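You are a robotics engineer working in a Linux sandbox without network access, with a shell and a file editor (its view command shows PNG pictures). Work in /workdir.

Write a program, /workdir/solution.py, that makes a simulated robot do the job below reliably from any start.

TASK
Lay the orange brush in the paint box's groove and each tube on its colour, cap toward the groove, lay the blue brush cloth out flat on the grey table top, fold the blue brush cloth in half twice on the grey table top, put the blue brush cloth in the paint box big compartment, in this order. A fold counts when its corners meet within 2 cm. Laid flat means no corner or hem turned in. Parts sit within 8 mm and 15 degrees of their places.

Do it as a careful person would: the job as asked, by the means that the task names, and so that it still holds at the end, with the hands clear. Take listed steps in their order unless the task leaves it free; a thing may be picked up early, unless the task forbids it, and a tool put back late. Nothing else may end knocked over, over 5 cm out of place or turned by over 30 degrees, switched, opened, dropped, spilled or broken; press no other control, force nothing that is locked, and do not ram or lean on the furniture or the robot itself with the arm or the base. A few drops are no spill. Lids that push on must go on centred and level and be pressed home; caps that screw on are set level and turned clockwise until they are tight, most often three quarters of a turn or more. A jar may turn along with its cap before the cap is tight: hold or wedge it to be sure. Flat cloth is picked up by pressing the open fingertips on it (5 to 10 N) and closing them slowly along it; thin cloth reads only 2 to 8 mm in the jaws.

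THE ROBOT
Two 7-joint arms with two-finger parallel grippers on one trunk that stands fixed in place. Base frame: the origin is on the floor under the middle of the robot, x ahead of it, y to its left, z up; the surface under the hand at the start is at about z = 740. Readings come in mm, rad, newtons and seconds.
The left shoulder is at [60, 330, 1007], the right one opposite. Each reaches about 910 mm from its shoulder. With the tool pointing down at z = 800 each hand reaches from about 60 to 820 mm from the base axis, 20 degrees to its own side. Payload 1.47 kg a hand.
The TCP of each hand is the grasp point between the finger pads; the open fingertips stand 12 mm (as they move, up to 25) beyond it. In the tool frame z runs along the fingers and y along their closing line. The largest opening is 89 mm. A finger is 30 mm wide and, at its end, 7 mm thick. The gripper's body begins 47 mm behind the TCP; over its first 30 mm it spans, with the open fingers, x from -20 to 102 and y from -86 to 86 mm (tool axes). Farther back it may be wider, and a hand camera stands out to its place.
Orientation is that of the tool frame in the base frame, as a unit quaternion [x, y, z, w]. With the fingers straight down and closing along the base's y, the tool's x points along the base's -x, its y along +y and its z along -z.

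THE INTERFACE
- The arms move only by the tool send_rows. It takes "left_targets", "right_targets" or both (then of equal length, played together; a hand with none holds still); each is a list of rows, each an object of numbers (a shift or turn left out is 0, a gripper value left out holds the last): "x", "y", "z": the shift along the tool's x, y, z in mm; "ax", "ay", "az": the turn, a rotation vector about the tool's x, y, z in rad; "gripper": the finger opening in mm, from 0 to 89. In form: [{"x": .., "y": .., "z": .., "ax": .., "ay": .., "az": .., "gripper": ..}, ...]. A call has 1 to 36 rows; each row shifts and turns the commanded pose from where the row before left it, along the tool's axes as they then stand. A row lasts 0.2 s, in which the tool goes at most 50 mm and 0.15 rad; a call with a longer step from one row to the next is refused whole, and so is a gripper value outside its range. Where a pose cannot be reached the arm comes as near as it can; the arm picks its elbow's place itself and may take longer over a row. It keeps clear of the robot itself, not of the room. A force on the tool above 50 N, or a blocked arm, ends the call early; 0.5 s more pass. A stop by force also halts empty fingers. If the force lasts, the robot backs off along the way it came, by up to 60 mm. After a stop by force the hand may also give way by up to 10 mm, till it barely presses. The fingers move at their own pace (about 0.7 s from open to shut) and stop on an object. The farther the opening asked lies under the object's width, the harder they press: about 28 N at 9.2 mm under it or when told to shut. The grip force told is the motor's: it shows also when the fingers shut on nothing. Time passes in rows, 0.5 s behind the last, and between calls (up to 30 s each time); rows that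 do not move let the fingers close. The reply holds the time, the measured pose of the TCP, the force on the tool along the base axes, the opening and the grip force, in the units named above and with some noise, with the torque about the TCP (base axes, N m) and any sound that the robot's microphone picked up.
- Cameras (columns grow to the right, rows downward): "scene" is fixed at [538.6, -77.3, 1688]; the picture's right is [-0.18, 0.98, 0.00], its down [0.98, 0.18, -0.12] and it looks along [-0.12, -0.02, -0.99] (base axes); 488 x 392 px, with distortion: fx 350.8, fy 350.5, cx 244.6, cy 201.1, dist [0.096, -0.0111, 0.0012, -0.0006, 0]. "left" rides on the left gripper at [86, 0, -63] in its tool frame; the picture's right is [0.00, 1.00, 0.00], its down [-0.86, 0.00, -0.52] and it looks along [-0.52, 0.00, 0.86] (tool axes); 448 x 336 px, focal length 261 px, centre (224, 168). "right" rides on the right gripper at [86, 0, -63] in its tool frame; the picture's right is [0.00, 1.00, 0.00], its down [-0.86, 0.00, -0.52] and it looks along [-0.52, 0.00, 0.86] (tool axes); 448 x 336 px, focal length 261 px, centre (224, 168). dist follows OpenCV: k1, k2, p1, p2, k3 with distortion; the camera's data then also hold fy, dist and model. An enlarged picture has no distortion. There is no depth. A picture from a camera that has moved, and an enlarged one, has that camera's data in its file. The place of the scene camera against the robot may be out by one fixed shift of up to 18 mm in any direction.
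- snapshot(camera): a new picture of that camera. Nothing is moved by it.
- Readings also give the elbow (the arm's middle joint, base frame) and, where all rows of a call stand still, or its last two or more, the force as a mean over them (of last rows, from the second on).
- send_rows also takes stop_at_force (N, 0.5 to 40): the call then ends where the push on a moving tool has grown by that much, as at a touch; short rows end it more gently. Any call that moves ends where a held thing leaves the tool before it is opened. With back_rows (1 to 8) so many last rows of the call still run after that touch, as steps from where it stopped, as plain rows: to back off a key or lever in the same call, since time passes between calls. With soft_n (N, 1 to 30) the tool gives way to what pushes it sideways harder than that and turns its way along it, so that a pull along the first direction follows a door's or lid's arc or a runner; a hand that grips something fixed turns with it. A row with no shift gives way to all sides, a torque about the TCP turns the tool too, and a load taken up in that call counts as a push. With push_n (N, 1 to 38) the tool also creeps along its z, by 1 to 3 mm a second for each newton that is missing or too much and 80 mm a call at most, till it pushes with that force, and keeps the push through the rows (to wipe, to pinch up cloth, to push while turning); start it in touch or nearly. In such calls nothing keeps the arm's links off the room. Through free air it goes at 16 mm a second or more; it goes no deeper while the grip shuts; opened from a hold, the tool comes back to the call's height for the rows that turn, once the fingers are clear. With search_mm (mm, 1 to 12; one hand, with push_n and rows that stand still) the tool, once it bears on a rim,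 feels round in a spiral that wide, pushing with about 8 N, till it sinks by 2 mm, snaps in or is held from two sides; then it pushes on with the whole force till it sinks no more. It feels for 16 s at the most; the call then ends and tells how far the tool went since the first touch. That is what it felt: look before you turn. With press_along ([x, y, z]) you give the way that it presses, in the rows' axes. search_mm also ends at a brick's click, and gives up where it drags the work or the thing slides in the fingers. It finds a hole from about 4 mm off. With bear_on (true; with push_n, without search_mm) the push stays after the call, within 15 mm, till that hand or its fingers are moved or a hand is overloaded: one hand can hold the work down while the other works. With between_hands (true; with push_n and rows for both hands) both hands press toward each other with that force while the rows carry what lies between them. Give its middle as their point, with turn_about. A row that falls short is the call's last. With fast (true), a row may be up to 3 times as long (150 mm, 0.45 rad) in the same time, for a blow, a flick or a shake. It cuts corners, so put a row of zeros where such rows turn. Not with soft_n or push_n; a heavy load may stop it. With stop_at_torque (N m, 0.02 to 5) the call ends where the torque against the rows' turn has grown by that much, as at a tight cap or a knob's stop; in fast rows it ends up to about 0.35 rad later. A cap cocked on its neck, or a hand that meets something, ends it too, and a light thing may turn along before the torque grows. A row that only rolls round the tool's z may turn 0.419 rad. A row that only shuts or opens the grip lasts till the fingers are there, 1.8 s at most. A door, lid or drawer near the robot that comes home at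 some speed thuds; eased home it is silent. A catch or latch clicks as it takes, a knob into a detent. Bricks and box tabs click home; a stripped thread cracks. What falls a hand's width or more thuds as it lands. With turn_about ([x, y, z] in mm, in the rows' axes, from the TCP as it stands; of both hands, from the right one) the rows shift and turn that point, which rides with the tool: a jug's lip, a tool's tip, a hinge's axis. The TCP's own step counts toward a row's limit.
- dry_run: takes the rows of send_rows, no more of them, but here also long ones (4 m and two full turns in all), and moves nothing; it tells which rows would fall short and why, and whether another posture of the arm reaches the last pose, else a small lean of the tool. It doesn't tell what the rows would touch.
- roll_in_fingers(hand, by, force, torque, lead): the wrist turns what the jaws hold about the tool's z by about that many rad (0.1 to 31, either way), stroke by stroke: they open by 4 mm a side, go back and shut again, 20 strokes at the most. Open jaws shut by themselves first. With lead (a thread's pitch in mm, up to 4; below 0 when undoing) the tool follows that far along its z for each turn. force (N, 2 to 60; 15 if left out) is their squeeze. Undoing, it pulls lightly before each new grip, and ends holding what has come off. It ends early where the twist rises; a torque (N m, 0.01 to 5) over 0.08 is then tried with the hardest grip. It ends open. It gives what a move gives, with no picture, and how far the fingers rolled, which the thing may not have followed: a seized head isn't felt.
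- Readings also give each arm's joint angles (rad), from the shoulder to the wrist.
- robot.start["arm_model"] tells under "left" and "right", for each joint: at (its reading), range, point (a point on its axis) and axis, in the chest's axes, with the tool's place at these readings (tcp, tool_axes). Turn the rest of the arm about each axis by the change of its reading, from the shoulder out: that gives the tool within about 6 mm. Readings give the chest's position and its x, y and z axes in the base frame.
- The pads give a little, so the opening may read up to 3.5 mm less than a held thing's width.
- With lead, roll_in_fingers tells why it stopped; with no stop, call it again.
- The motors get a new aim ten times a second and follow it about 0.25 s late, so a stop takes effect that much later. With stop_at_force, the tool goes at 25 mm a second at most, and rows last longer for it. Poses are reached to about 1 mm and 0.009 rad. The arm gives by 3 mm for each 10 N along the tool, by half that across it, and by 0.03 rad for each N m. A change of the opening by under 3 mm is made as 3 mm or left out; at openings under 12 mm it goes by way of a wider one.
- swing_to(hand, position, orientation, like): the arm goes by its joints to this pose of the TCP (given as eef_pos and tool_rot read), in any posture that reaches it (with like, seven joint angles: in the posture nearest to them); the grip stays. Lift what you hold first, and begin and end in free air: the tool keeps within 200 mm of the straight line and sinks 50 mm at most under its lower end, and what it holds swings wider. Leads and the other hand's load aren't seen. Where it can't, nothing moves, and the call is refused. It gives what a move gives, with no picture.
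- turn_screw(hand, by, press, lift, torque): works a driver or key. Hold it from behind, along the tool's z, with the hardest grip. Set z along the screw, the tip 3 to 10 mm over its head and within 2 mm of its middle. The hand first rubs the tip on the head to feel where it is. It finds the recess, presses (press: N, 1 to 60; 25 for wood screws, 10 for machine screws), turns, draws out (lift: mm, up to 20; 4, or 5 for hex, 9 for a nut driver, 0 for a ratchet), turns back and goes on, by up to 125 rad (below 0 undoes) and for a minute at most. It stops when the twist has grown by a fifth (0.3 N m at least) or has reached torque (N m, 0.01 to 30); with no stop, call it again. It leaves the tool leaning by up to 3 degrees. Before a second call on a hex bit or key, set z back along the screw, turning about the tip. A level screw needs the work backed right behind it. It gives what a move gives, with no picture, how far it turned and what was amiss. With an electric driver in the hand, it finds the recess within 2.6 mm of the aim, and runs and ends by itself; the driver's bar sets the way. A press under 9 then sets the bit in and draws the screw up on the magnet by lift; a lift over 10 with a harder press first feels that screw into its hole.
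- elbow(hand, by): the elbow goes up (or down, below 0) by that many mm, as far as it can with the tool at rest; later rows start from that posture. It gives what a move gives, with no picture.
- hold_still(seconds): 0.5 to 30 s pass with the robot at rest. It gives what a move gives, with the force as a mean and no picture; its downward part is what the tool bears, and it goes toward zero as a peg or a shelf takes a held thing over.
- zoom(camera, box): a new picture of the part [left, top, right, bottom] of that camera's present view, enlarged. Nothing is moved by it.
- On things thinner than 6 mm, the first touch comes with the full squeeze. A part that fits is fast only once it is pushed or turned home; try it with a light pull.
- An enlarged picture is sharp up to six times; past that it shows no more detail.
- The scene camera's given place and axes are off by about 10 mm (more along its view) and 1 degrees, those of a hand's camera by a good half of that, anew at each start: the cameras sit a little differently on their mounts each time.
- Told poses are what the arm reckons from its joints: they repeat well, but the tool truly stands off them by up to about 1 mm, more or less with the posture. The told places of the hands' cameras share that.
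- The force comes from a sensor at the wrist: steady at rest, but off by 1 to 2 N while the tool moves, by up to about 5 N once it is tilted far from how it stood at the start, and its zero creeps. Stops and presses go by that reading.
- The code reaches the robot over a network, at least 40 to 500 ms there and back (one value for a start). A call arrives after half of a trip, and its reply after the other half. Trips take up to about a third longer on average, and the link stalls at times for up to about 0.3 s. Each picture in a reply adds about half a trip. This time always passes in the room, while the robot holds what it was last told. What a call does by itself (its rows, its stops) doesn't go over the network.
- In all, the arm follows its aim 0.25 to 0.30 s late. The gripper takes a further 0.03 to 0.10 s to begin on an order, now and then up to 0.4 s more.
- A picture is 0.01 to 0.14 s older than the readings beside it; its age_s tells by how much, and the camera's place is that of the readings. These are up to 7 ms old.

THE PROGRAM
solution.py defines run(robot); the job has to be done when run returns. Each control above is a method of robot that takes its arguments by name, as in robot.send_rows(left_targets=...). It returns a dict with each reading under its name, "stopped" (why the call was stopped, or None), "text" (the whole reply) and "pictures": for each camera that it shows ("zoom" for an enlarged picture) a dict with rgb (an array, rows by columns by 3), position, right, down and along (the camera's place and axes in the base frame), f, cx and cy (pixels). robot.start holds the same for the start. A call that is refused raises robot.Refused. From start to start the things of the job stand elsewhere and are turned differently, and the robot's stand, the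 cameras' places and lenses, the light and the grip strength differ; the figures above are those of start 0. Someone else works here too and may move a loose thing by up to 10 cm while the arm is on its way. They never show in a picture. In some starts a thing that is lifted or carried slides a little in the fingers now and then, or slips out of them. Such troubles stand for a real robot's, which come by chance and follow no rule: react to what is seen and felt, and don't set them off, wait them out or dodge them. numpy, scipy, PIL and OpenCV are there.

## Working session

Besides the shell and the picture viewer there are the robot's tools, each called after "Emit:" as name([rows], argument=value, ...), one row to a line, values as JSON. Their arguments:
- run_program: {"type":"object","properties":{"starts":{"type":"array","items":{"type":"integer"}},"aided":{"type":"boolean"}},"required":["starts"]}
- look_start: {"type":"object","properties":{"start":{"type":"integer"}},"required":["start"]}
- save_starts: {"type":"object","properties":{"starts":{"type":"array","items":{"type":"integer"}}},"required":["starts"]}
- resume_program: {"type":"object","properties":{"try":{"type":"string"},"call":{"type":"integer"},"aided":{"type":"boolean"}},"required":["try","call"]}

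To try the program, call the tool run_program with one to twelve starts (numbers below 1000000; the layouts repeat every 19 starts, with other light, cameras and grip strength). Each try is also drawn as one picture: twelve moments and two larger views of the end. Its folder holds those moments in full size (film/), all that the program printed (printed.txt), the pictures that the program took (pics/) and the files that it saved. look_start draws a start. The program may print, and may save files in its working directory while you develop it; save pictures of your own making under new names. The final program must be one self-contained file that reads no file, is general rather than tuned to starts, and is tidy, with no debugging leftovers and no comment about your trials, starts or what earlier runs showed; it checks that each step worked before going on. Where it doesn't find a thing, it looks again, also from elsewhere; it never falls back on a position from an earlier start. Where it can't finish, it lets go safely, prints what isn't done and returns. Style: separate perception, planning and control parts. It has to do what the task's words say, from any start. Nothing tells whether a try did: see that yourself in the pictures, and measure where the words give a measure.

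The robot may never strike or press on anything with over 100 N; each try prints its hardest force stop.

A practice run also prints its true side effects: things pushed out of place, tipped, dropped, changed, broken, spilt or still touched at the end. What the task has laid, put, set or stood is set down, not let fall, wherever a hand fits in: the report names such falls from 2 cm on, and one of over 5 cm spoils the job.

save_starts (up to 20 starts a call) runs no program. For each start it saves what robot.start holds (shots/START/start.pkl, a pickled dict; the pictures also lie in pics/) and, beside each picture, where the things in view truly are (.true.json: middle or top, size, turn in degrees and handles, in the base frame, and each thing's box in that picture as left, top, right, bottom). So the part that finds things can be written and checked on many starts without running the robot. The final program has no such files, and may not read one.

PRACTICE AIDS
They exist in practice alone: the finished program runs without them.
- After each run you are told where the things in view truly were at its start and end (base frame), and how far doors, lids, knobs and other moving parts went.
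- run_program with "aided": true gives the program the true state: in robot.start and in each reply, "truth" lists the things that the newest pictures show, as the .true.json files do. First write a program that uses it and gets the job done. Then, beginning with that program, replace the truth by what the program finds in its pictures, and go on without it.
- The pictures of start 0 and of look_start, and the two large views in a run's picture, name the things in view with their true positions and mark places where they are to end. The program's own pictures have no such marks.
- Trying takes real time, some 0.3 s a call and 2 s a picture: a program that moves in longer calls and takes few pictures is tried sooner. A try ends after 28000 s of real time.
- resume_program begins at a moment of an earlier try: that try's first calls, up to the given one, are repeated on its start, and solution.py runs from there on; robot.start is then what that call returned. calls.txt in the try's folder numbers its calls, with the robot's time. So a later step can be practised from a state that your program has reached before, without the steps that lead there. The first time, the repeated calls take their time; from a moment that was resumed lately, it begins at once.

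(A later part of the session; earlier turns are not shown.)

View /workdir/v/a.png

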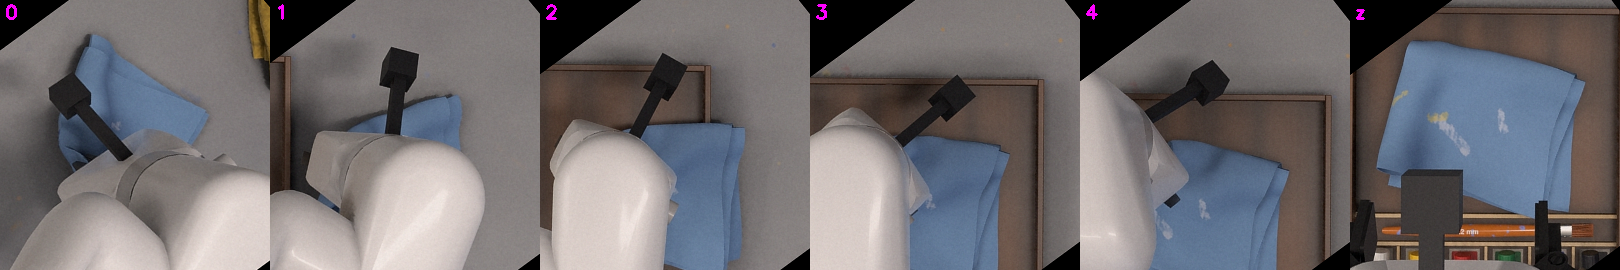

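```bash
cd /workdir && wc -l src/*.py && cat dev/build.sh && cat src/a_head.py src/b_view.py
```

```text
  128 src/a_head.py
  172 src/b_view.py
  152 src/c_box.py
   72 src/d_parts.py
  126 src/e_cloth.py
  442 src/f_plan.py
  214 src/g_control.py
  277 src/h_job.py
 1583 total
#!/bin/bash
# build.sh [extra files]: solution.py = src + wrapper + extras ; build.sh final: src alone
cd /workdir
if [ "$1" = final ]; then cat src/*.py > solution.py; else cat src/*.py dev/wrap.py "$@" > solution.py; fi
python -c "import ast;ast.parse(open('/workdir/solution.py').read())" && wc -l solution.py
"""Pack a paint box: brush and tubes to their places, then the cloth laid flat, folded twice and put in.

The file has five parts: the models of the things, perception, planning, control, and the job that ties them.
Lengths are in mm, angles in rad, and places in the robot's base frame unless a frame is named.
"""
import math
from collections import Counter
from contextlib import suppress
from functools import cached_property, partial
from typing import NamedTuple

import cv2
import numpy as np
from scipy import ndimage, optimize
from scipy.spatial.transform import Rotation

PI = math.pi

# ======================================================================================================================
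# Models
# ======================================================================================================================

TABLE_Z = 740.0

# The robot.
HANDS = ("left", "right")
SIDE = {"left": 1, "right": -1}
SHOULDER = {"left": np.array([60.0, 330.0, 1007.0]), "right": np.array([60.0, -330.0, 1007.0])}
CAMERA_IN_TOOL = np.array([86.0, 0.0, -63.0])
CAMERA_LEAN = math.atan2(0.52, 0.86)
OPEN = 89.0

# The paint box. Its frame has u pointing from the tube slots to the big compartment, and v to the left of that.
BOX_HALF = np.array([178.0, 135.0])
BOX_WALL = 6.0
FLOOR_Z = TABLE_Z + 6.0
RIB_Z = FLOOR_Z + 8.0
RIM_Z = TABLE_Z + 26.0
STRIP_U = (-52.5, -25.5)
GROOVE_U = -39.0
SLOT_U = -113.0
SLOT_V = (np.arange(6) - 2.5) * 43.5
DIVIDER_V = (np.arange(5) - 2.0) * 43.5
LABEL_U = -83.5
LABEL_AREA = 43.0 * 24.0
COMPARTMENT_U = 74.0
COMPARTMENT_HALF = np.array([98.0, 129.0])

# A tube's frame has its first axis toward the cap; the brush's has it toward the bristles.
BRUSH = "brush"
BRIGHT_COLOURS = ("red", "blue", "green", "yellow")
COLOURS = BRIGHT_COLOURS + ("black", "white")
TUBE_HALF = 53.0
TUBE_Z = FLOOR_Z + 8.0
BRUSH_HALF = 103.5
BRUSH_Z = FLOOR_Z + 6.0
CLOTH_SIDES = (363.0, 303.0)


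def tube_half_width(s):
    return np.interp(s, (-53, -47, 30, 34, 38, 39, 53), (17.5, 17.5, 12.8, 12.5, 10.0, 9.0, 9.0))


def brush_half_width(s):
    return np.interp(s, (-103.5, -60, 0, 50, 103.5), (2.5, 5.0, 6.5, 5.5, 6.5))


def unit(v):
    v = np.asarray(v, float)
    return v / (np.linalg.norm(v) + 1e-12)


def heading(angle):
    return np.array([math.cos(angle), math.sin(angle)])


def angle_of(v):
    return math.atan2(v[1], v[0])


def left_of(v):
    return np.array([-v[1], v[0]])


def wrap(angle, period=2 * PI):
    return (angle + period / 2) % period - period / 2


def distance(a, b):
    return float(np.linalg.norm(np.asarray(a) - np.asarray(b)))


def at(xy, z):
    """Points of the plane, lifted to a height."""
    xy = np.asarray(xy, float)[..., :2]
    return np.concatenate([xy, np.broadcast_to(z, xy.shape[:-1])[..., None]], -1)


def grid(first, second):
    return np.stack(np.meshgrid(first, second, indexing="ij"), -1).reshape(-1, 2).astype(float)


class Place:
    """Where a thing lies: its middle and the heading of its first axis."""

    def __init__(self, xy, yaw):
        self.xy = np.array(xy, float)
        self.yaw = float(yaw)

    @property
    def axes(self):
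        return np.array([heading(self.yaw), heading(self.yaw + PI / 2)])

    def to_base(self, points):
        out = np.array(points, float)
        out[..., :2] = out[..., :2] @ self.axes + self.xy
        return out

    def to_own(self, points):
        return (np.asarray(points, float)[..., :2] - self.xy) @ self.axes.T

    def moved(self, along, across, turn=0.0):
        return Place(self.to_base((along, across)), self.yaw + turn)

    def near(self, other, mm, rad, period=2 * PI):
        return distance(self.xy, other.xy) <= mm and abs(wrap(self.yaw - other.yaw, period)) <= rad


# ======================================================================================================================
# Perception
# ======================================================================================================================

# Hue and its tolerance in degrees, and the saturation at which the colour begins to count and counts fully.
HUES = {
    "red": (358, 14, 0.45, 0.6),
    "orange": (22, 12, 0.4, 0.58),
    "yellow": (48, 12, 0.45, 0.6),
    "green": (143, 30, 0.3, 0.5),
    "blue": (229, 18, 0.45, 0.6),
}


def ramp(values, low, high):
    return np.clip((values - low) / (high - low), 0.0, 1.0)


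class View:
    """A picture with its camera. The mount is the camera's error in its own axes: a shift and a rotation vector."""

    def __init__(self, camera, pic, mount=np.zeros(6), balance=np.ones(3)):
        self.camera = camera
        self.pic = pic
        self.rgb = pic["rgb"].astype(np.float32) * np.float32(balance)
        self.layers = {}
        self.set_mount(mount)

    def set_mount(self, mount):
        told = np.array([self.pic["right"], self.pic["down"], self.pic["along"]], float)
        self.position = np.asarray(self.pic["position"], float) + mount[:3] @ told
        self.axes = Rotation.from_rotvec(mount[3:]).as_matrix() @ told

    def project(self, points):
        """Array indices (column, row) of points; those behind or far beside the camera land outside the picture."""
        local = (np.asarray(points, float) - self.position) @ self.axes.T
        depth = np.maximum(local[..., 2], 1e-3)
        x, y = np.clip(local[..., 0] / depth, -2, 2), np.clip(local[..., 1] / depth, -2, 2)
        if "dist" in self.pic:
            k1, k2, p1, p2, k3 = self.pic["dist"]
            r = x * x + y * y
            x, y = x * k + 2 * p1 * x * y + p2 * (r + 2 * x * x), y * k + p1 * (r + 2 * y * y) + 2 * p2 * x * y
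        f = self.pic["f"]
        return np.stack([self.pic["cx"] + f * x, self.pic["cy"] + self.pic.get("fy", f) * y], -1) - 0.5

    def sees(self, points):
        """Which points lie in the picture, and not where a hand's open fingers show."""
        pixels = self.project(points)
        inside = np.all((pixels >= 1) & (pixels <= np.array(self.rgb.shape[1::-1]) - 2), -1)
        if self.camera in HANDS:
            beside = abs(pixels[..., 0] - self.pic["cx"]) / self.pic["f"]
            below = (pixels[..., 1] - self.pic["cy"]) / self.pic["f"]
            inside &= (beside < 0.34) | (below < np.maximum(0.09, beside - 0.55))
        return inside

    @cached_property
    def hsv(self):
        return cv2.split(cv2.cvtColor(cv2.GaussianBlur(self.rgb, (0, 0), 0.6), cv2.COLOR_RGB2HSV))

    def layer(self, name):
        """One number a pixel: a channel, the log of the least one, red less green, or how well it has a colour."""
        if name not in self.layers:
            self.layers[name] = self._make_layer(name).astype(np.float32)
        return self.layers[name]

    def _make_layer(self, name):
        if name in ("R", "G", "B"):
            return self.rgb[..., "RGB".index(name)]
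        if name == "pale":
            return np.log(self.rgb.min(2) + 20)
        if name == "warm":
            return (self.rgb[..., 0] - self.rgb[..., 1]) / 100
        if name == "paint":
            return np.max([self.layer(colour) for colour in BRIGHT_COLOURS], 0)
        hue, saturation, value = self.hsv
        if name == "white":
            return ramp(-saturation, -0.2, -0.1) * ramp(value, 90, 140)
        if name == "black":
            return ramp(-value, -110, -70) * ramp(-(self.rgb[..., 0] - self.rgb[..., 2]), -14, -5) * ramp(-saturation, -0.6, -0.4)
        if name == "cloth":
            return ramp(-abs(hue - 211), -22, -14) * ramp(saturation, 0.06, 0.3) * ramp(-saturation, -0.62, -0.52) * ramp(value, 45, 70)
        middle, tolerance, low, high = HUES[name]
        return ramp(-abs(wrap(hue - middle, 360)), -1.4 * tolerance, -0.7 * tolerance) * ramp(saturation, low, high) * ramp(value, 25, 50)

    def sample(self, name, points):
        pixels = self.project(points)
        return ndimage.map_coordinates(self.layer(name), [pixels[..., 1], pixels[..., 0]], order=1, mode="nearest")


class Chart:
    """A square raster on a level plane, with rows along x and columns along y."""

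    def __init__(self, centre, half, z, step):
        self.step = step
        self.origin = np.asarray(centre, float) - half
        steps = np.arange(0, 2 * half + step / 2, step)
        self.points = at(self.origin + grid(steps, steps), z).reshape(len(steps), len(steps), 3)

    def xy(self, cells):
        return self.origin + np.asarray(cells, float) * self.step


class Pattern:
    """What a thing looks like, as terms (layer, points high in it, points low in it, full contrast) in its frame."""

    def __init__(self, z, terms):
        self.z = z
        self.terms = terms

    def contrasts(self, view, place):
        """Each term's contrast as a share of the full one; NaN for a term that is mostly out of sight."""
        out = []
        for name, high, low, full in self.terms:
            points = place.to_base(np.vstack([high, low]))
            values, shown = (np.split(a, [len(high)]) for a in (view.sample(name, points), view.sees(points)))
            means = [v[s].mean() if s.any() else 0.0 for v, s in zip(values, shown)]
            out.append((means[0] - means[1]) / full if all(3 * s.sum() >= len(s) for s in shown) else np.nan)
        return np.array(out)

    def score(self, view, place):
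        return float(np.prod(np.tanh(np.fmax(self.contrasts(view, place), 0.0))))

    def candidates(self, view, centre, half, yaws, step, count):
        """The best few places on a raster round the centre, well apart from one another."""
        radius = math.ceil(max(np.linalg.norm(np.vstack(t[1:3])[:, :2], axis=1).max() for t in self.terms) / step) + 1
        chart = Chart(centre, half + radius * step, self.z, step)
        shown = view.sees(chart.points)
        if not shown.any():
            return []
        maps = {name: view.sample(name, chart.points) for name, *_ in self.terms}
        maps = {name: cv2.GaussianBlur(np.where(shown, m, np.median(m[shown])), (0, 0), 0.7) for name, m in maps.items()}
        inner = np.s_[radius:-radius, radius:-radius]
        scores = np.repeat(shown[inner][None], len(yaws), 0).astype(np.float32)
        for k, yaw in enumerate(yaws):
            for name, high, low, full in self.terms:
                kernel = np.zeros((2 * radius + 1,) * 2, np.float32)
                for points, sign in ((high, 1.0), (low, -1.0)):
                    cells = np.rint(Place((0, 0), yaw).to_base(points[:, :2]) / step).astype(int) + radius
                    np.add.at(kernel, tuple(cells.T), sign / full / max(len(points), 1))
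                scores[k] *= np.tanh(np.maximum(cv2.filter2D(maps[name], -1, kernel)[inner], 0.0))
        found = []
        while len(found) < count and scores.max() > 0:
            k, i, j = np.unravel_index(scores.argmax(), scores.shape)
            found.append(Place(chart.points[inner][i, j, :2], yaws[k]))
            alike = abs(wrap(np.asarray(yaws) - yaws[k])) < 0.5
            scores[alike, max(i - 8, 0):i + 9, max(j - 8, 0):j + 9] = 0
        return found

    def refine(self, view, place, lever=40.0):
        shown = ~np.isnan(self.contrasts(view, place))

        def cost(p):
            return -np.prod(np.fmax(self.contrasts(view, place.moved(p[0], p[1], p[2] / lever))[shown], 0.02))

        simplex = np.vstack([np.zeros(3), 2.0 * np.eye(3)])
        p = optimize.minimize(cost, simplex[0], method="Nelder-Mead", options={"initial_simplex": simplex, "xatol": 0.1, "fatol": 1.0}).x
        return place.moved(p[0], p[1], p[2] / lever)

    def find(self, view, centre, half, yaws, step, count=4):
        """Refined candidates with their scores, the best first."""
        places = [self.refine(view, place) for place in self.candidates(view, centre, half, yaws, step, count)]
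        return sorted(((self.score(view, place), place) for place in places), key=lambda found: -found[0])


def turns(step_degrees, middle=0.0, spread=PI):
    return middle + np.arange(-spread, spread - 1e-6, math.radians(step_degrees))


NO_POINTS = np.zeros((0, 3))
```

```bash
cd /workdir && cat src/f_plan.py
```

```text
# ======================================================================================================================
# Planning
# ======================================================================================================================

HOVER_Z = TABLE_Z + 125.0
TRAVEL_Z = TABLE_Z + 260.0


def lean_matrix(lean):
    return Rotation.from_rotvec([lean[1], -lean[0], 0.0]).as_matrix()


class Pose:
    """A pose of the TCP. The yaw is the heading of the tool's -x with the fingers down, counted on through full turns
    as the wrist does; the lean is the way and angle by which the fingers point off the vertical."""

    def __init__(self, p, yaw, lean=(0.0, 0.0), opening=None):
        self.p = np.array(p, float)
        self.yaw = float(yaw)
        self.lean = np.array(lean, float)
        self.opening = opening

    @property
    def axes(self):
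        c, s = heading(self.yaw)
        return lean_matrix(self.lean) @ np.array([[-c, -s, 0.0], [-s, c, 0.0], [0.0, 0.0, -1.0]])

    def at_height(self, z, opening=None):
        return Pose(at(self.p, z), self.yaw, self.lean, opening)

    def raised(self, dz, opening=None):
        return self.at_height(self.p[2] + dz, opening)

    def toward(self, other, share):
        return Pose(self.p + (other.p - self.p) * share, self.yaw + (other.yaw - self.yaw) * share,
                    self.lean + (other.lean - self.lean) * share, other.opening)


def finger_length(opening):
    """How far the fingertips stand beyond the TCP; they swing on links, and reach farthest when nearly shut."""
    return math.sqrt(55.0 ** 2 - (opening / 2 - 9) ** 2) - 30.04


def wrist_middle(hand, xy):
    """The yaw in the middle of the wrist's range, which is a little under a full turn wide."""
    return angle_of(np.asarray(xy)[:2] - SHOULDER[hand][:2]) + SIDE[hand] * PI


def wrist_yaw(hand, xy, yaw):
    middle = wrist_middle(hand, xy)
    return middle + wrap(yaw - middle)


def reach_lean(hand, p):
    """The least outward lean of the fingers with which the arm reaches a point."""
    out = np.asarray(p)[:2] - SHOULDER[hand][:2]
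    for lean in np.arange(0.0, 1.0, 0.02):
        c, s = heading(lean)
        if math.hypot(np.linalg.norm(out) - 247 * s - 76 * c, p[2] + 247 * c - 76 * s - SHOULDER[hand][2]) < 638:
            break
    return unit(out) * lean


def air_pose(hand, xy, z, yaw, opening=None):
    return Pose(at(xy, z), yaw, reach_lean(hand, at(xy, z)), opening)


def tip_pose(hand, xy, z, yaw, span, lean=(0.0, 0.0), opening=None):
    """The pose that has the middle of the fingertips, span apart, over xy and their lowest edge at z."""
    pose = Pose((0, 0, 0), yaw, reach_lean(hand, at(xy, z + 24)) + lean, opening)
    axes = pose.axes
    pose.p = at(xy, z + abs(axes[2, 0]) * 15 + abs(axes[2, 1]) * (span / 2 + 7)) - axes[:, 2] * finger_length(span)
    return pose


def camera_pose(hand, xy, height, yaw=PI, lean=CAMERA_LEAN):
    """The pose that has the hand's camera that high over a point of the table; at the full lean it looks straight down."""
    pose = Pose((0, 0, 0), wrist_yaw(hand, xy, yaw), -heading(yaw) * lean, OPEN)
    pose.p = at(xy, TABLE_Z + height) - pose.axes @ CAMERA_IN_TOOL
    return pose


def easy_posture(hand, pose):
    """Joint angles with the elbow over the line from the shoulder to the hand, far from the joints' ends."""
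    azimuth = angle_of(pose.p[:2] - SHOULDER[hand][:2])
    return [-SIDE[hand] * azimuth, 0.3, 0.0, 1.6, 0.0, 1.4, SIDE[hand] * (pose.yaw - wrist_middle(hand, pose.p))]


def rest_pose(hand, yaw=None):
    """Out of the other hand's way and of the cameras' view."""
    xy = SHOULDER[hand][:2] + (270, 230 * SIDE[hand])
    middle = wrist_middle(hand, xy)
    return Pose(at(xy, TRAVEL_Z), middle if yaw is None else np.clip(yaw, middle - 2.6, middle + 2.6), opening=OPEN)


def calibration_poses(hand, box):
    """Views of the labels from different heights and sides, after the one from straight above."""
    def over(u, v, height, turn, lean):
        return camera_pose(hand, box.to_base((u, v)), height, box.yaw + turn, lean)

    if hand == "left":
        return [over(-75, -60, 240, PI / 2, 0.25), over(-20, 0, 190, PI, 0.0), over(-75, 60, 240, -PI / 2, 0.25)]
    return [over(-75, 40, 240, -PI / 2, 0.25)]


# ---- The brush and the tubes ----

def part_goal(name, place, box, slots):
    if name == BRUSH:
        return box.moved(GROOVE_U, 0, PI / 2 if wrap(place.yaw - box.yaw) > 0 else -PI / 2)
    return box.moved(SLOT_U, SLOT_V[slots[name]])


def sits_at(name, place, goal, mm, rad):
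    return place.near(goal, mm, rad, PI if name == BRUSH else 2 * PI)


def half_length(name):
    return BRUSH_HALF if name == BRUSH else TUBE_HALF


def part_section(name, along):
    """The height of the axis, the half width and the half height along a part that lies on the box's floor."""
    if name == BRUSH:
        return BRUSH_Z, brush_half_width(along), brush_half_width(along)
    return TUBE_Z + 0.13 * along, tube_half_width(along), np.interp(along, (-47, 0, 34, 40), (1, 8, 12.5, 9))


def part_points(name, place):
    """Points under the middle of a part."""
    along = np.arange(4 - half_length(name), half_length(name) - 4, 2.0)
    return place.to_base(np.vstack([np.c_[along, share * part_section(name, along)[1]] for share in np.linspace(-0.7, 0.7, 5)]))


def part_faces(name, place, points):
    """For points of the plane: where along a part they lie, and the heights of its under and upper side (NaN beside it)."""
    along, across = place.to_own(points).T
    axis, width, height = part_section(name, along)
    depth = np.where((abs(along) < half_length(name)) & (abs(across) < width), height, np.nan)
    depth *= np.sqrt(np.maximum(1 - (across / width) ** 2, 0))
    return along, np.maximum(axis - depth, FLOOR_Z), axis + depth


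def box_height(box, points):
    """The height of the box's top surface, or of the table, at points of the plane."""
    u, v = box.to_own(points).T
    out = np.maximum(abs(u) - BOX_HALF[0], abs(v) - BOX_HALF[1])
    rib = (abs(u[:, None] - STRIP_U).min(1) < 1.5) | ((u < STRIP_U[0]) & (abs(v[:, None] - DIVIDER_V).min(1) < 1.5))
    return np.select([out > 0, out > -BOX_WALL, rib], [TABLE_Z, RIM_Z, RIB_Z], FLOOR_Z)


class Layout:
    """The box and the parts in and round it, as a height map. Of two parts that overlap, the later one is on top."""

    def __init__(self, box, parts):
        self.box = box
        self.parts = {}
        self.rises = {}
        for name, place in parts.items():
            self.rises[name] = self._resting_rise(name, place)
            self.parts[name] = place

    def _resting_rise(self, name, place):
        """How far above the box's floor a part comes to rest on what is under it, as a function of the place along it."""
        points = part_points(name, place)
        along, under, _ = part_faces(name, place, points)
        slopes = np.linspace(-0.4, 0.4, 81)
        middles = (self.height(points) - under - slopes[:, None] * along).max(1)
        best = np.argmin(middles + 5 * abs(slopes))
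        return np.poly1d([slopes[best], middles[best]])

    def top(self, name, points):
        along, _, upper = part_faces(name, self.parts[name], points)
        return np.nan_to_num(upper + self.rises[name](along), nan=TABLE_Z)

    def height(self, points, without=None):
        return np.max([box_height(self.box, points)] + [self.top(name, points) for name in self.parts if name != without], 0)

    def is_free(self, name, place):
        """Whether no other part takes up that place."""
        points = part_points(name, place)
        return np.mean(self.height(points, name) > box_height(self.box, points)) < 0.03

    def is_covered(self, name):
        points = part_points(name, self.parts[name])
        return any(np.mean(self.top(other, points) > self.top(name, points) + 5) > 0.03 for other in self.parts)

    def lowest_tips(self, name, grip, opening, margin):
        """How low the fingertips can go and shut at a grip. A finger is 7 mm thick at its end, and 13 from 8 mm up."""
        lowest = []
        for thickness, above in ((7.0, 0.0), (13.0, 8.0)):
            across = np.linspace(0.3 * opening, opening / 2 + thickness + margin, 12)
            points = grip.to_base(grid(np.linspace(-15 - margin, 15 + margin, 17), np.r_[across, -across]))
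            lowest.append(self.height(points, name).max() + 1.5 - above)
        return max(lowest)


class Hold(NamedTuple):
    """Where the fingers' middle stands along a part and where they touch it, how far below its axis their tips go, and
    by how much they may stay higher than that."""
    along: float
    touch: float
    depth: float
    slack: float


BRUSH_HOLDS = [Hold(along, math.copysign(max(abs(along) - 15, 0), along), 2.5, 2.0) for along in (0, 15, -15, 30, -30, 50, -50)]
TUBE_HOLDS = [Hold(along, along - 15, 2.0, 1.5) for along in (16, 8, 24, 0)] + [Hold(55, 46, 5.0, 3.5)]

# How much wider than the part the fingers open, and how far off its axis they stand. The brush rolls out of a finger's way.
BRUSH_FITS = grid((7, 5), np.arange(-6, 6.1, 1.0))
TUBE_FITS = [(play, share * play) for play, share in grid((12, 8, 5), (0.0, -0.25, 0.25, -0.45, 0.45))]


class Transfer(NamedTuple):
    """How a part is taken, carried and laid down. The fingers may stop on something up to slack above the pose of taking."""
    take: Pose
    slack: float
    opening: float
    width: float
    way: list
    lay: Pose


def plan_transfer(hand, name, layout, goal, misses, crowding):
    """The best way to bring a part to its goal, or None where the fingers have no room. After misses they try another
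    hold, and deeper. With some crowding (mm) they may come down on the flanks of other things and wedge them aside."""
    place, rise = layout.parts[name], layout.rises[name]
    holds, fits, liked = (BRUSH_HOLDS, BRUSH_FITS, (0, 0, 50, -50)) if name == BRUSH else (TUBE_HOLDS, TUBE_FITS, (16, 55))
    options = []
    for hold in holds:
        axis, half_width, _ = part_section(name, hold.touch)
        width, above = 2 * float(half_width), rise(hold.touch)
        deep = axis + above - hold.depth
        lay_cost, spot, lay_tips = min(lay_options(name, layout, goal, hold.along, width), key=lambda option: option[0])
        for play, shift in fits:
            grip = place.moved(hold.along, shift)
            lack = layout.lowest_tips(name, grip, width + play, 1.5) - deep
            if lack <= hold.slack + crowding and wrist_yaws(hand, grip, spot):
                tips = deep + np.clip(lack, -np.clip(above, 0, min(5 + 3 * misses, 12)), hold.slack)
                cost = 0.15 * abs(hold.along - liked[misses % len(liked)]) - 0.5 * play + 0.4 * abs(shift) + max(lack, 0) + lay_cost
                options.append((cost, grip, tips, spot, max(lay_tips, tips - above + 1.0), play, width, deep + hold.slack))
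    if not options:
        return None
    _, grip, tips, spot, lay_tips, play, width, highest = min(options, key=lambda option: option[0])
    yaws = wrist_yaws(hand, grip, spot)
    take = air_pose(hand, grip.xy, tips + finger_length(width), yaws[0])
    lay = air_pose(hand, spot.xy, lay_tips + finger_length(width), yaws[1])
    lift = max(32.0 - rise([-half_length(name), half_length(name)]).min(), 12.0)
    way = carrying_way(hand, layout.box, take, lay, max(take.p[2] + lift, RIM_Z + 4 + finger_length(width)))
    return Transfer(take, max(highest - tips, 1.5) + crowding, width + play, width, way, lay)


def carrying_way(hand, box, take, lay, z):
    """Low, and well inside the box's walls while the hand turns, so that a part that slips neither falls far nor out."""
    u, v = box.to_own(take.toward(lay, 0.6).p)
    clear_v = BOX_HALF[1] - 70 * min(abs(lay.yaw - take.yaw), 1.0)
    turned = air_pose(hand, box.to_base((u, np.clip(v, -clear_v, clear_v))), z, take.toward(lay, 0.8).yaw)
    return [take.at_height(z), turned, lay.at_height(z)]


def wrist_yaws(hand, grip, spot):
    """The yaws for taking and laying a part, both within the wrist's range, or None."""
    for flip in (PI, 0.0):
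        yaws = [wrist_yaw(hand, place.xy, place.yaw + flip) for place in (grip, spot)]
        if all(abs(yaw - wrist_middle(hand, place.xy)) < PI - 0.2 for yaw, place in zip(yaws, (grip, spot))):
            return yaws
    return None


def lay_options(name, layout, goal, along, width):
    """(cost, place of the grip, fingertip height): beside a wall a tube is turned a little to make room for a finger."""
    for aside in (0.0,) if name == BRUSH else (0.0, 5.0, -5.0):
        spot = goal.moved(along, aside, aside / (TUBE_HALF + along) if aside else 0.0)
        tips = max(RIB_Z + 1.5, layout.lowest_tips(name, spot, width + 4, 0.3))
        yield 0.7 * abs(aside) + 0.5 * (tips - RIB_Z), spot, tips


def plan_nudge(name, layout, goal):
    """For a part that lies in its own groove or slot but not far enough along: (fingertip track, its height), or None."""
    place, rise = layout.parts[name], layout.rises[name](16.0)
    along, across = goal.to_own(place.xy)
    if not (3 < abs(along) < 30 and abs(across) < 7 and rise < 5 and sits_at(name, place, goal, 31, 0.15)):
        return None
    axis, _, height = part_section(name, 16.0)
    return [place.to_base((16, 0)), place.to_base((16, 0)) - along * goal.axes[0]], axis + height + rise


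# ---- The cloth ----

SPINE_X = 410.0


def covers_box(cloth, box, margin=10.0):
    return bool(np.any(np.all(abs(box.to_own(cloth.rim)) < BOX_HALF + margin, axis=1)))


def tracks_off_box(cloth, box):
    """For each hand, where it presses on the cloth beyond the box and where it slides to, so that the cloth comes off."""
    own = box.to_own(cloth.corners)
    aside = np.clip(cloth.centre[1] - 60, -100, 90) - cloth.centre[1]
    tracks = {}
    for hand, near, far in (("left", NEAR_LEFT, FAR_LEFT), ("right", NEAR_RIGHT, FAR_RIGHT)):
        hem = own[far] - own[near]
        press = own[near] + hem * max(BOX_HALF[0] + 69 - own[near][0], 25) / hem[0] - SIDE[hand] * 45 * left_of(unit(hem))
        tracks[hand] = list(box.to_base([press, press + (max(BOX_HALF[0] + 52 - own[near][0], 0), aside)]))
    return tracks


def folding_place(box):
    """The middle of the flat cloth's near hem: to the right of the box, where both hands reach all of the cloth."""
    y = box.to_base(BOX_HALF * [(1, -1), (-1, -1)])[:, 1].min() - 43 - CLOTH_SIDES[1] / 2
    return np.array([260.0 if y < -230 else 280.0, y])


def bezier(points, count):
    points, order = np.array(points, float), len(points) - 1
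    return [sum(math.comb(order, i) * t ** i * (1 - t) ** (order - i) * points[i] for i in range(order + 1)) for t in np.linspace(0, 1, count)]


def tracks_to_spread(cloth, goal):
    """For each hand, a track from a near corner: round the box, then straight toward the robot, which draws the cloth flat."""
    left, right = cloth.inside(NEAR_LEFT, 22, 20), cloth.inside(NEAR_RIGHT, 20, 22)
    start, end = (left + right) / 2, goal + (20, 0)
    bend = (start[0], end[1] - np.clip(start[1] - end[1], -10, 10))
    middles = bezier([start, bend, bend, (max(start[0] - 60, end[0]), end[1])], 5) + [end]
    spans = np.linspace(distance(left, right) / 2, CLOTH_SIDES[1] / 2 - 22.5, len(middles))
    angles = np.linspace(angle_of(left - right), PI / 2, len(middles))
    return {hand: [m + SIDE[hand] * s * heading(a) for m, s, a in zip(middles, spans, angles)] for hand in HANDS}


def tracks_to_smooth(cloth):
    """For each hand, a track from a far corner, away from the robot and out to the cloth's full width."""
    left, right = cloth.inside(FAR_LEFT, 22, 25), cloth.inside(FAR_RIGHT, 25, 22)
    end, span = (left + right) / 2 + (80, 0), np.array([0, CLOTH_SIDES[1] / 2 - 25])
    return {"left": [left, end + span], "right": [right, end - span]}


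class Pinch(NamedTuple):
    """How a hand takes up flat cloth: where, along which line and from what opening its fingers shut, and what they
    read at least when they have all the layers. Set on the cloth, two fingers raise a ridge of its top layer alone.
    At an edge, the outer finger stands on the table and pushes all layers up against the inner one, which stays put."""
    hand: str
    held: np.ndarray
    inward: np.ndarray
    yaw: float
    opening: float
    at_edge: bool
    force: float
    least: float

    def pose(self, opening, dz=0.0):
        xy = self.held - self.at_edge * self.inward * (max(opening, 6.0) / 2 - 3.0)
        lean = self.at_edge * self.inward * math.asin(2.0 / (max(opening, 24.0) + 7))
        return tip_pose(self.hand, xy, TABLE_Z + 3 + dz, self.yaw, self.opening, lean, opening)

    def closing(self):
        poses = [self.pose(opening) for opening in np.r_[np.linspace(self.opening, 0, 9), 0, 0]]
        return [pose.at_height(poses[0].p[2], pose.opening) for pose in poses]


def jaw_yaw(line, near):
    """The yaw, nearest to a given one, at which the fingers shut along a line."""
    return near + wrap(angle_of(line) - PI / 2 - near, PI)


class Handling(NamedTuple):
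    """One hand's work on the cloth: the pinch, the way with the cloth in hand, and the way out as the fingers open."""
    pinch: Pinch
    way: list
    out: list


# After a pinched edge has been laid down, the opening fingers go on over it and leave it flat: (ahead, up, lean, opening).
WAY_OUT = ((3, 0, 1, 14), (10, 1, 1, 30), (22, 6, 0.8, 45), (38, 25, 0.4, 45), (38, 100, 0, 45))


def first_fold(cloth):
    """The hands lift the cloth by the middles of its long hems till it hangs doubled, and lay it down toward the robot.
    Then they pat the ends of the fold, where the pinch may have left a dent."""
    ahead = unit(cloth.side(FAR_LEFT) - cloth.side(NEAR_RIGHT))
    hang = CLOTH_SIDES[0] / 2 - 18
    run = 1.5 * hang

    def handling(hand, middle):
        held = middle + 24 * unit(cloth.centre - middle)
        goal = held + (SPINE_X - cloth.centre[0], 0)
        pinch = Pinch(hand, held, ahead, jaw_yaw(ahead, SIDE[hand] * 1.5 * PI), opening=48, at_edge=False, force=7, least=1.2)

        def pose(on, up, lean=0.0, opening=None):
            return tip_pose(hand, goal + on * ahead, TABLE_Z + up, pinch.yaw, opening or 6, -0.4 * lean * ahead, opening)

        way = [tip_pose(hand, held, TABLE_Z + 0.6 * hang, pinch.yaw, 6), pose(-run - 30, hang + 25), pose(-run, hang),
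               pose(-0.45 * run, 0.45 * hang, 0.5), pose(-18, 14, 1), pose(0, 8, 1)]
        out = [pose(on, 8 + up, lean, opening) for on, up, lean, opening in WAY_OUT[:-1]]
        spot = goal + 4 * ahead + 7 * unit(middle - held)
        pat = [tip_pose(hand, spot + on * ahead, TABLE_Z + up, pinch.yaw, 0, opening=0)
               for on, up in ((30, 55), (0, 50), (0, 14), (0, 6), (0, 2), (0, 2), (0, 8), (0, 100))]
        return Handling(pinch, way, out + pat)

    return {"left": handling("left", cloth.middle(FAR_LEFT)), "right": handling("right", cloth.middle(NEAR_RIGHT))}


def second_fold(cloth):
    """One hand takes both layers of the left hem in the middle, turns them over and lays them on the right hem.
    It turns a little on the way, since the stiffer folded edge takes up more length in the bend."""
    bite = 52.0
    inward = unit(cloth.side(NEAR_LEFT) - cloth.side(FAR_RIGHT))
    start = cloth.inside(FAR_LEFT, 90, 0) + (bite - 3) * inward
    end = cloth.inside(FAR_RIGHT, 0, 90) - (bite - 4) * inward
    pinch = Pinch("right", start, inward, jaw_yaw(inward, -PI), opening=bite + 11, at_edge=True, force=9, least=3.4)

    def pose(xy, up, share, opening=None):
        return tip_pose("right", xy, TABLE_Z + 10 + up, pinch.yaw + 0.12 * share, opening or 6, -0.75 * share * inward, opening)

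    arc = ((0.12, 38), (0.3, 77), (0.5, 90), (0.75, 58), (0.9, 22), (1, 0))
    out = ((3.5, 0, 1, 14), (14, 0.5, 0.8, 35), (26, 1, 0.6, 53), (47, 3, 0.4, 53), (67, 28, 0.2, 53), (47, 90, 0, 53))
    return {"right": Handling(pinch, [pose(start + share * (end - start), up, share) for share, up in arc],
                              [pose(end + on * inward, up, share, opening) for on, up, share, opening in out])}


def carry_to_box(cloth, box, swing=(40, -120), twist=0.12):
    """The folded cloth is taken by the corner where its folds cross, which ties all layers together. It is drawn low
    over the box's wall, since they would fan out if it hung, and at last along its diagonal, which sets it straight."""
    bite = 65.0
    corner, tip = cloth.corners[NEAR_LEFT], cloth.corners[FAR_RIGHT]
    inward = unit(tip - corner)
    held = corner + (bite - 3) * inward
    lying = Place(cloth.centre, angle_of(cloth.side(NEAR_RIGHT) - cloth.side(FAR_LEFT)))
    (u0, v0), (u1, v1) = box.to_own(held), lying.to_own(held) + (COMPARTMENT_U + 6, 5)
    turn = wrap(box.yaw - lying.yaw)
    hand = min(HANDS, key=lambda hand: max(distance(p, SHOULDER[hand][:2]) for p in (held, box.to_base((u1, v1)))))
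    yaw = jaw_yaw(inward, wrist_middle(hand, box.to_base((u0, v0 / 2))))
    pinch = Pinch(hand, held, inward, yaw, opening=bite + 8, at_edge=True, force=12, least=3.2)

    def pose(u, v, up, twist, lean=0.0, opening=None, on=0.0):
        back = heading(angle_of(inward) + turn + twist)
        return tip_pose(hand, box.to_base((u, v)) - on * back, TABLE_Z + up, yaw + turn + twist, opening or 8, 0.2 * lean * back, opening)

    way = [pose(u0, v0 + 40, 52, -turn), pose(COMPARTMENT_U, -190, 52, -0.3), pose(COMPARTMENT_U + swing[0], v1 + swing[1], 52, -0.3),
           pose(u1 + 17, v1 - 15, 47, twist), pose(u1, v1, 18, twist, 1)]
    return {hand: Handling(pinch, way, [pose(u1, v1, 18 + up, twist, lean, opening, on) for on, up, lean, opening in WAY_OUT])}
```

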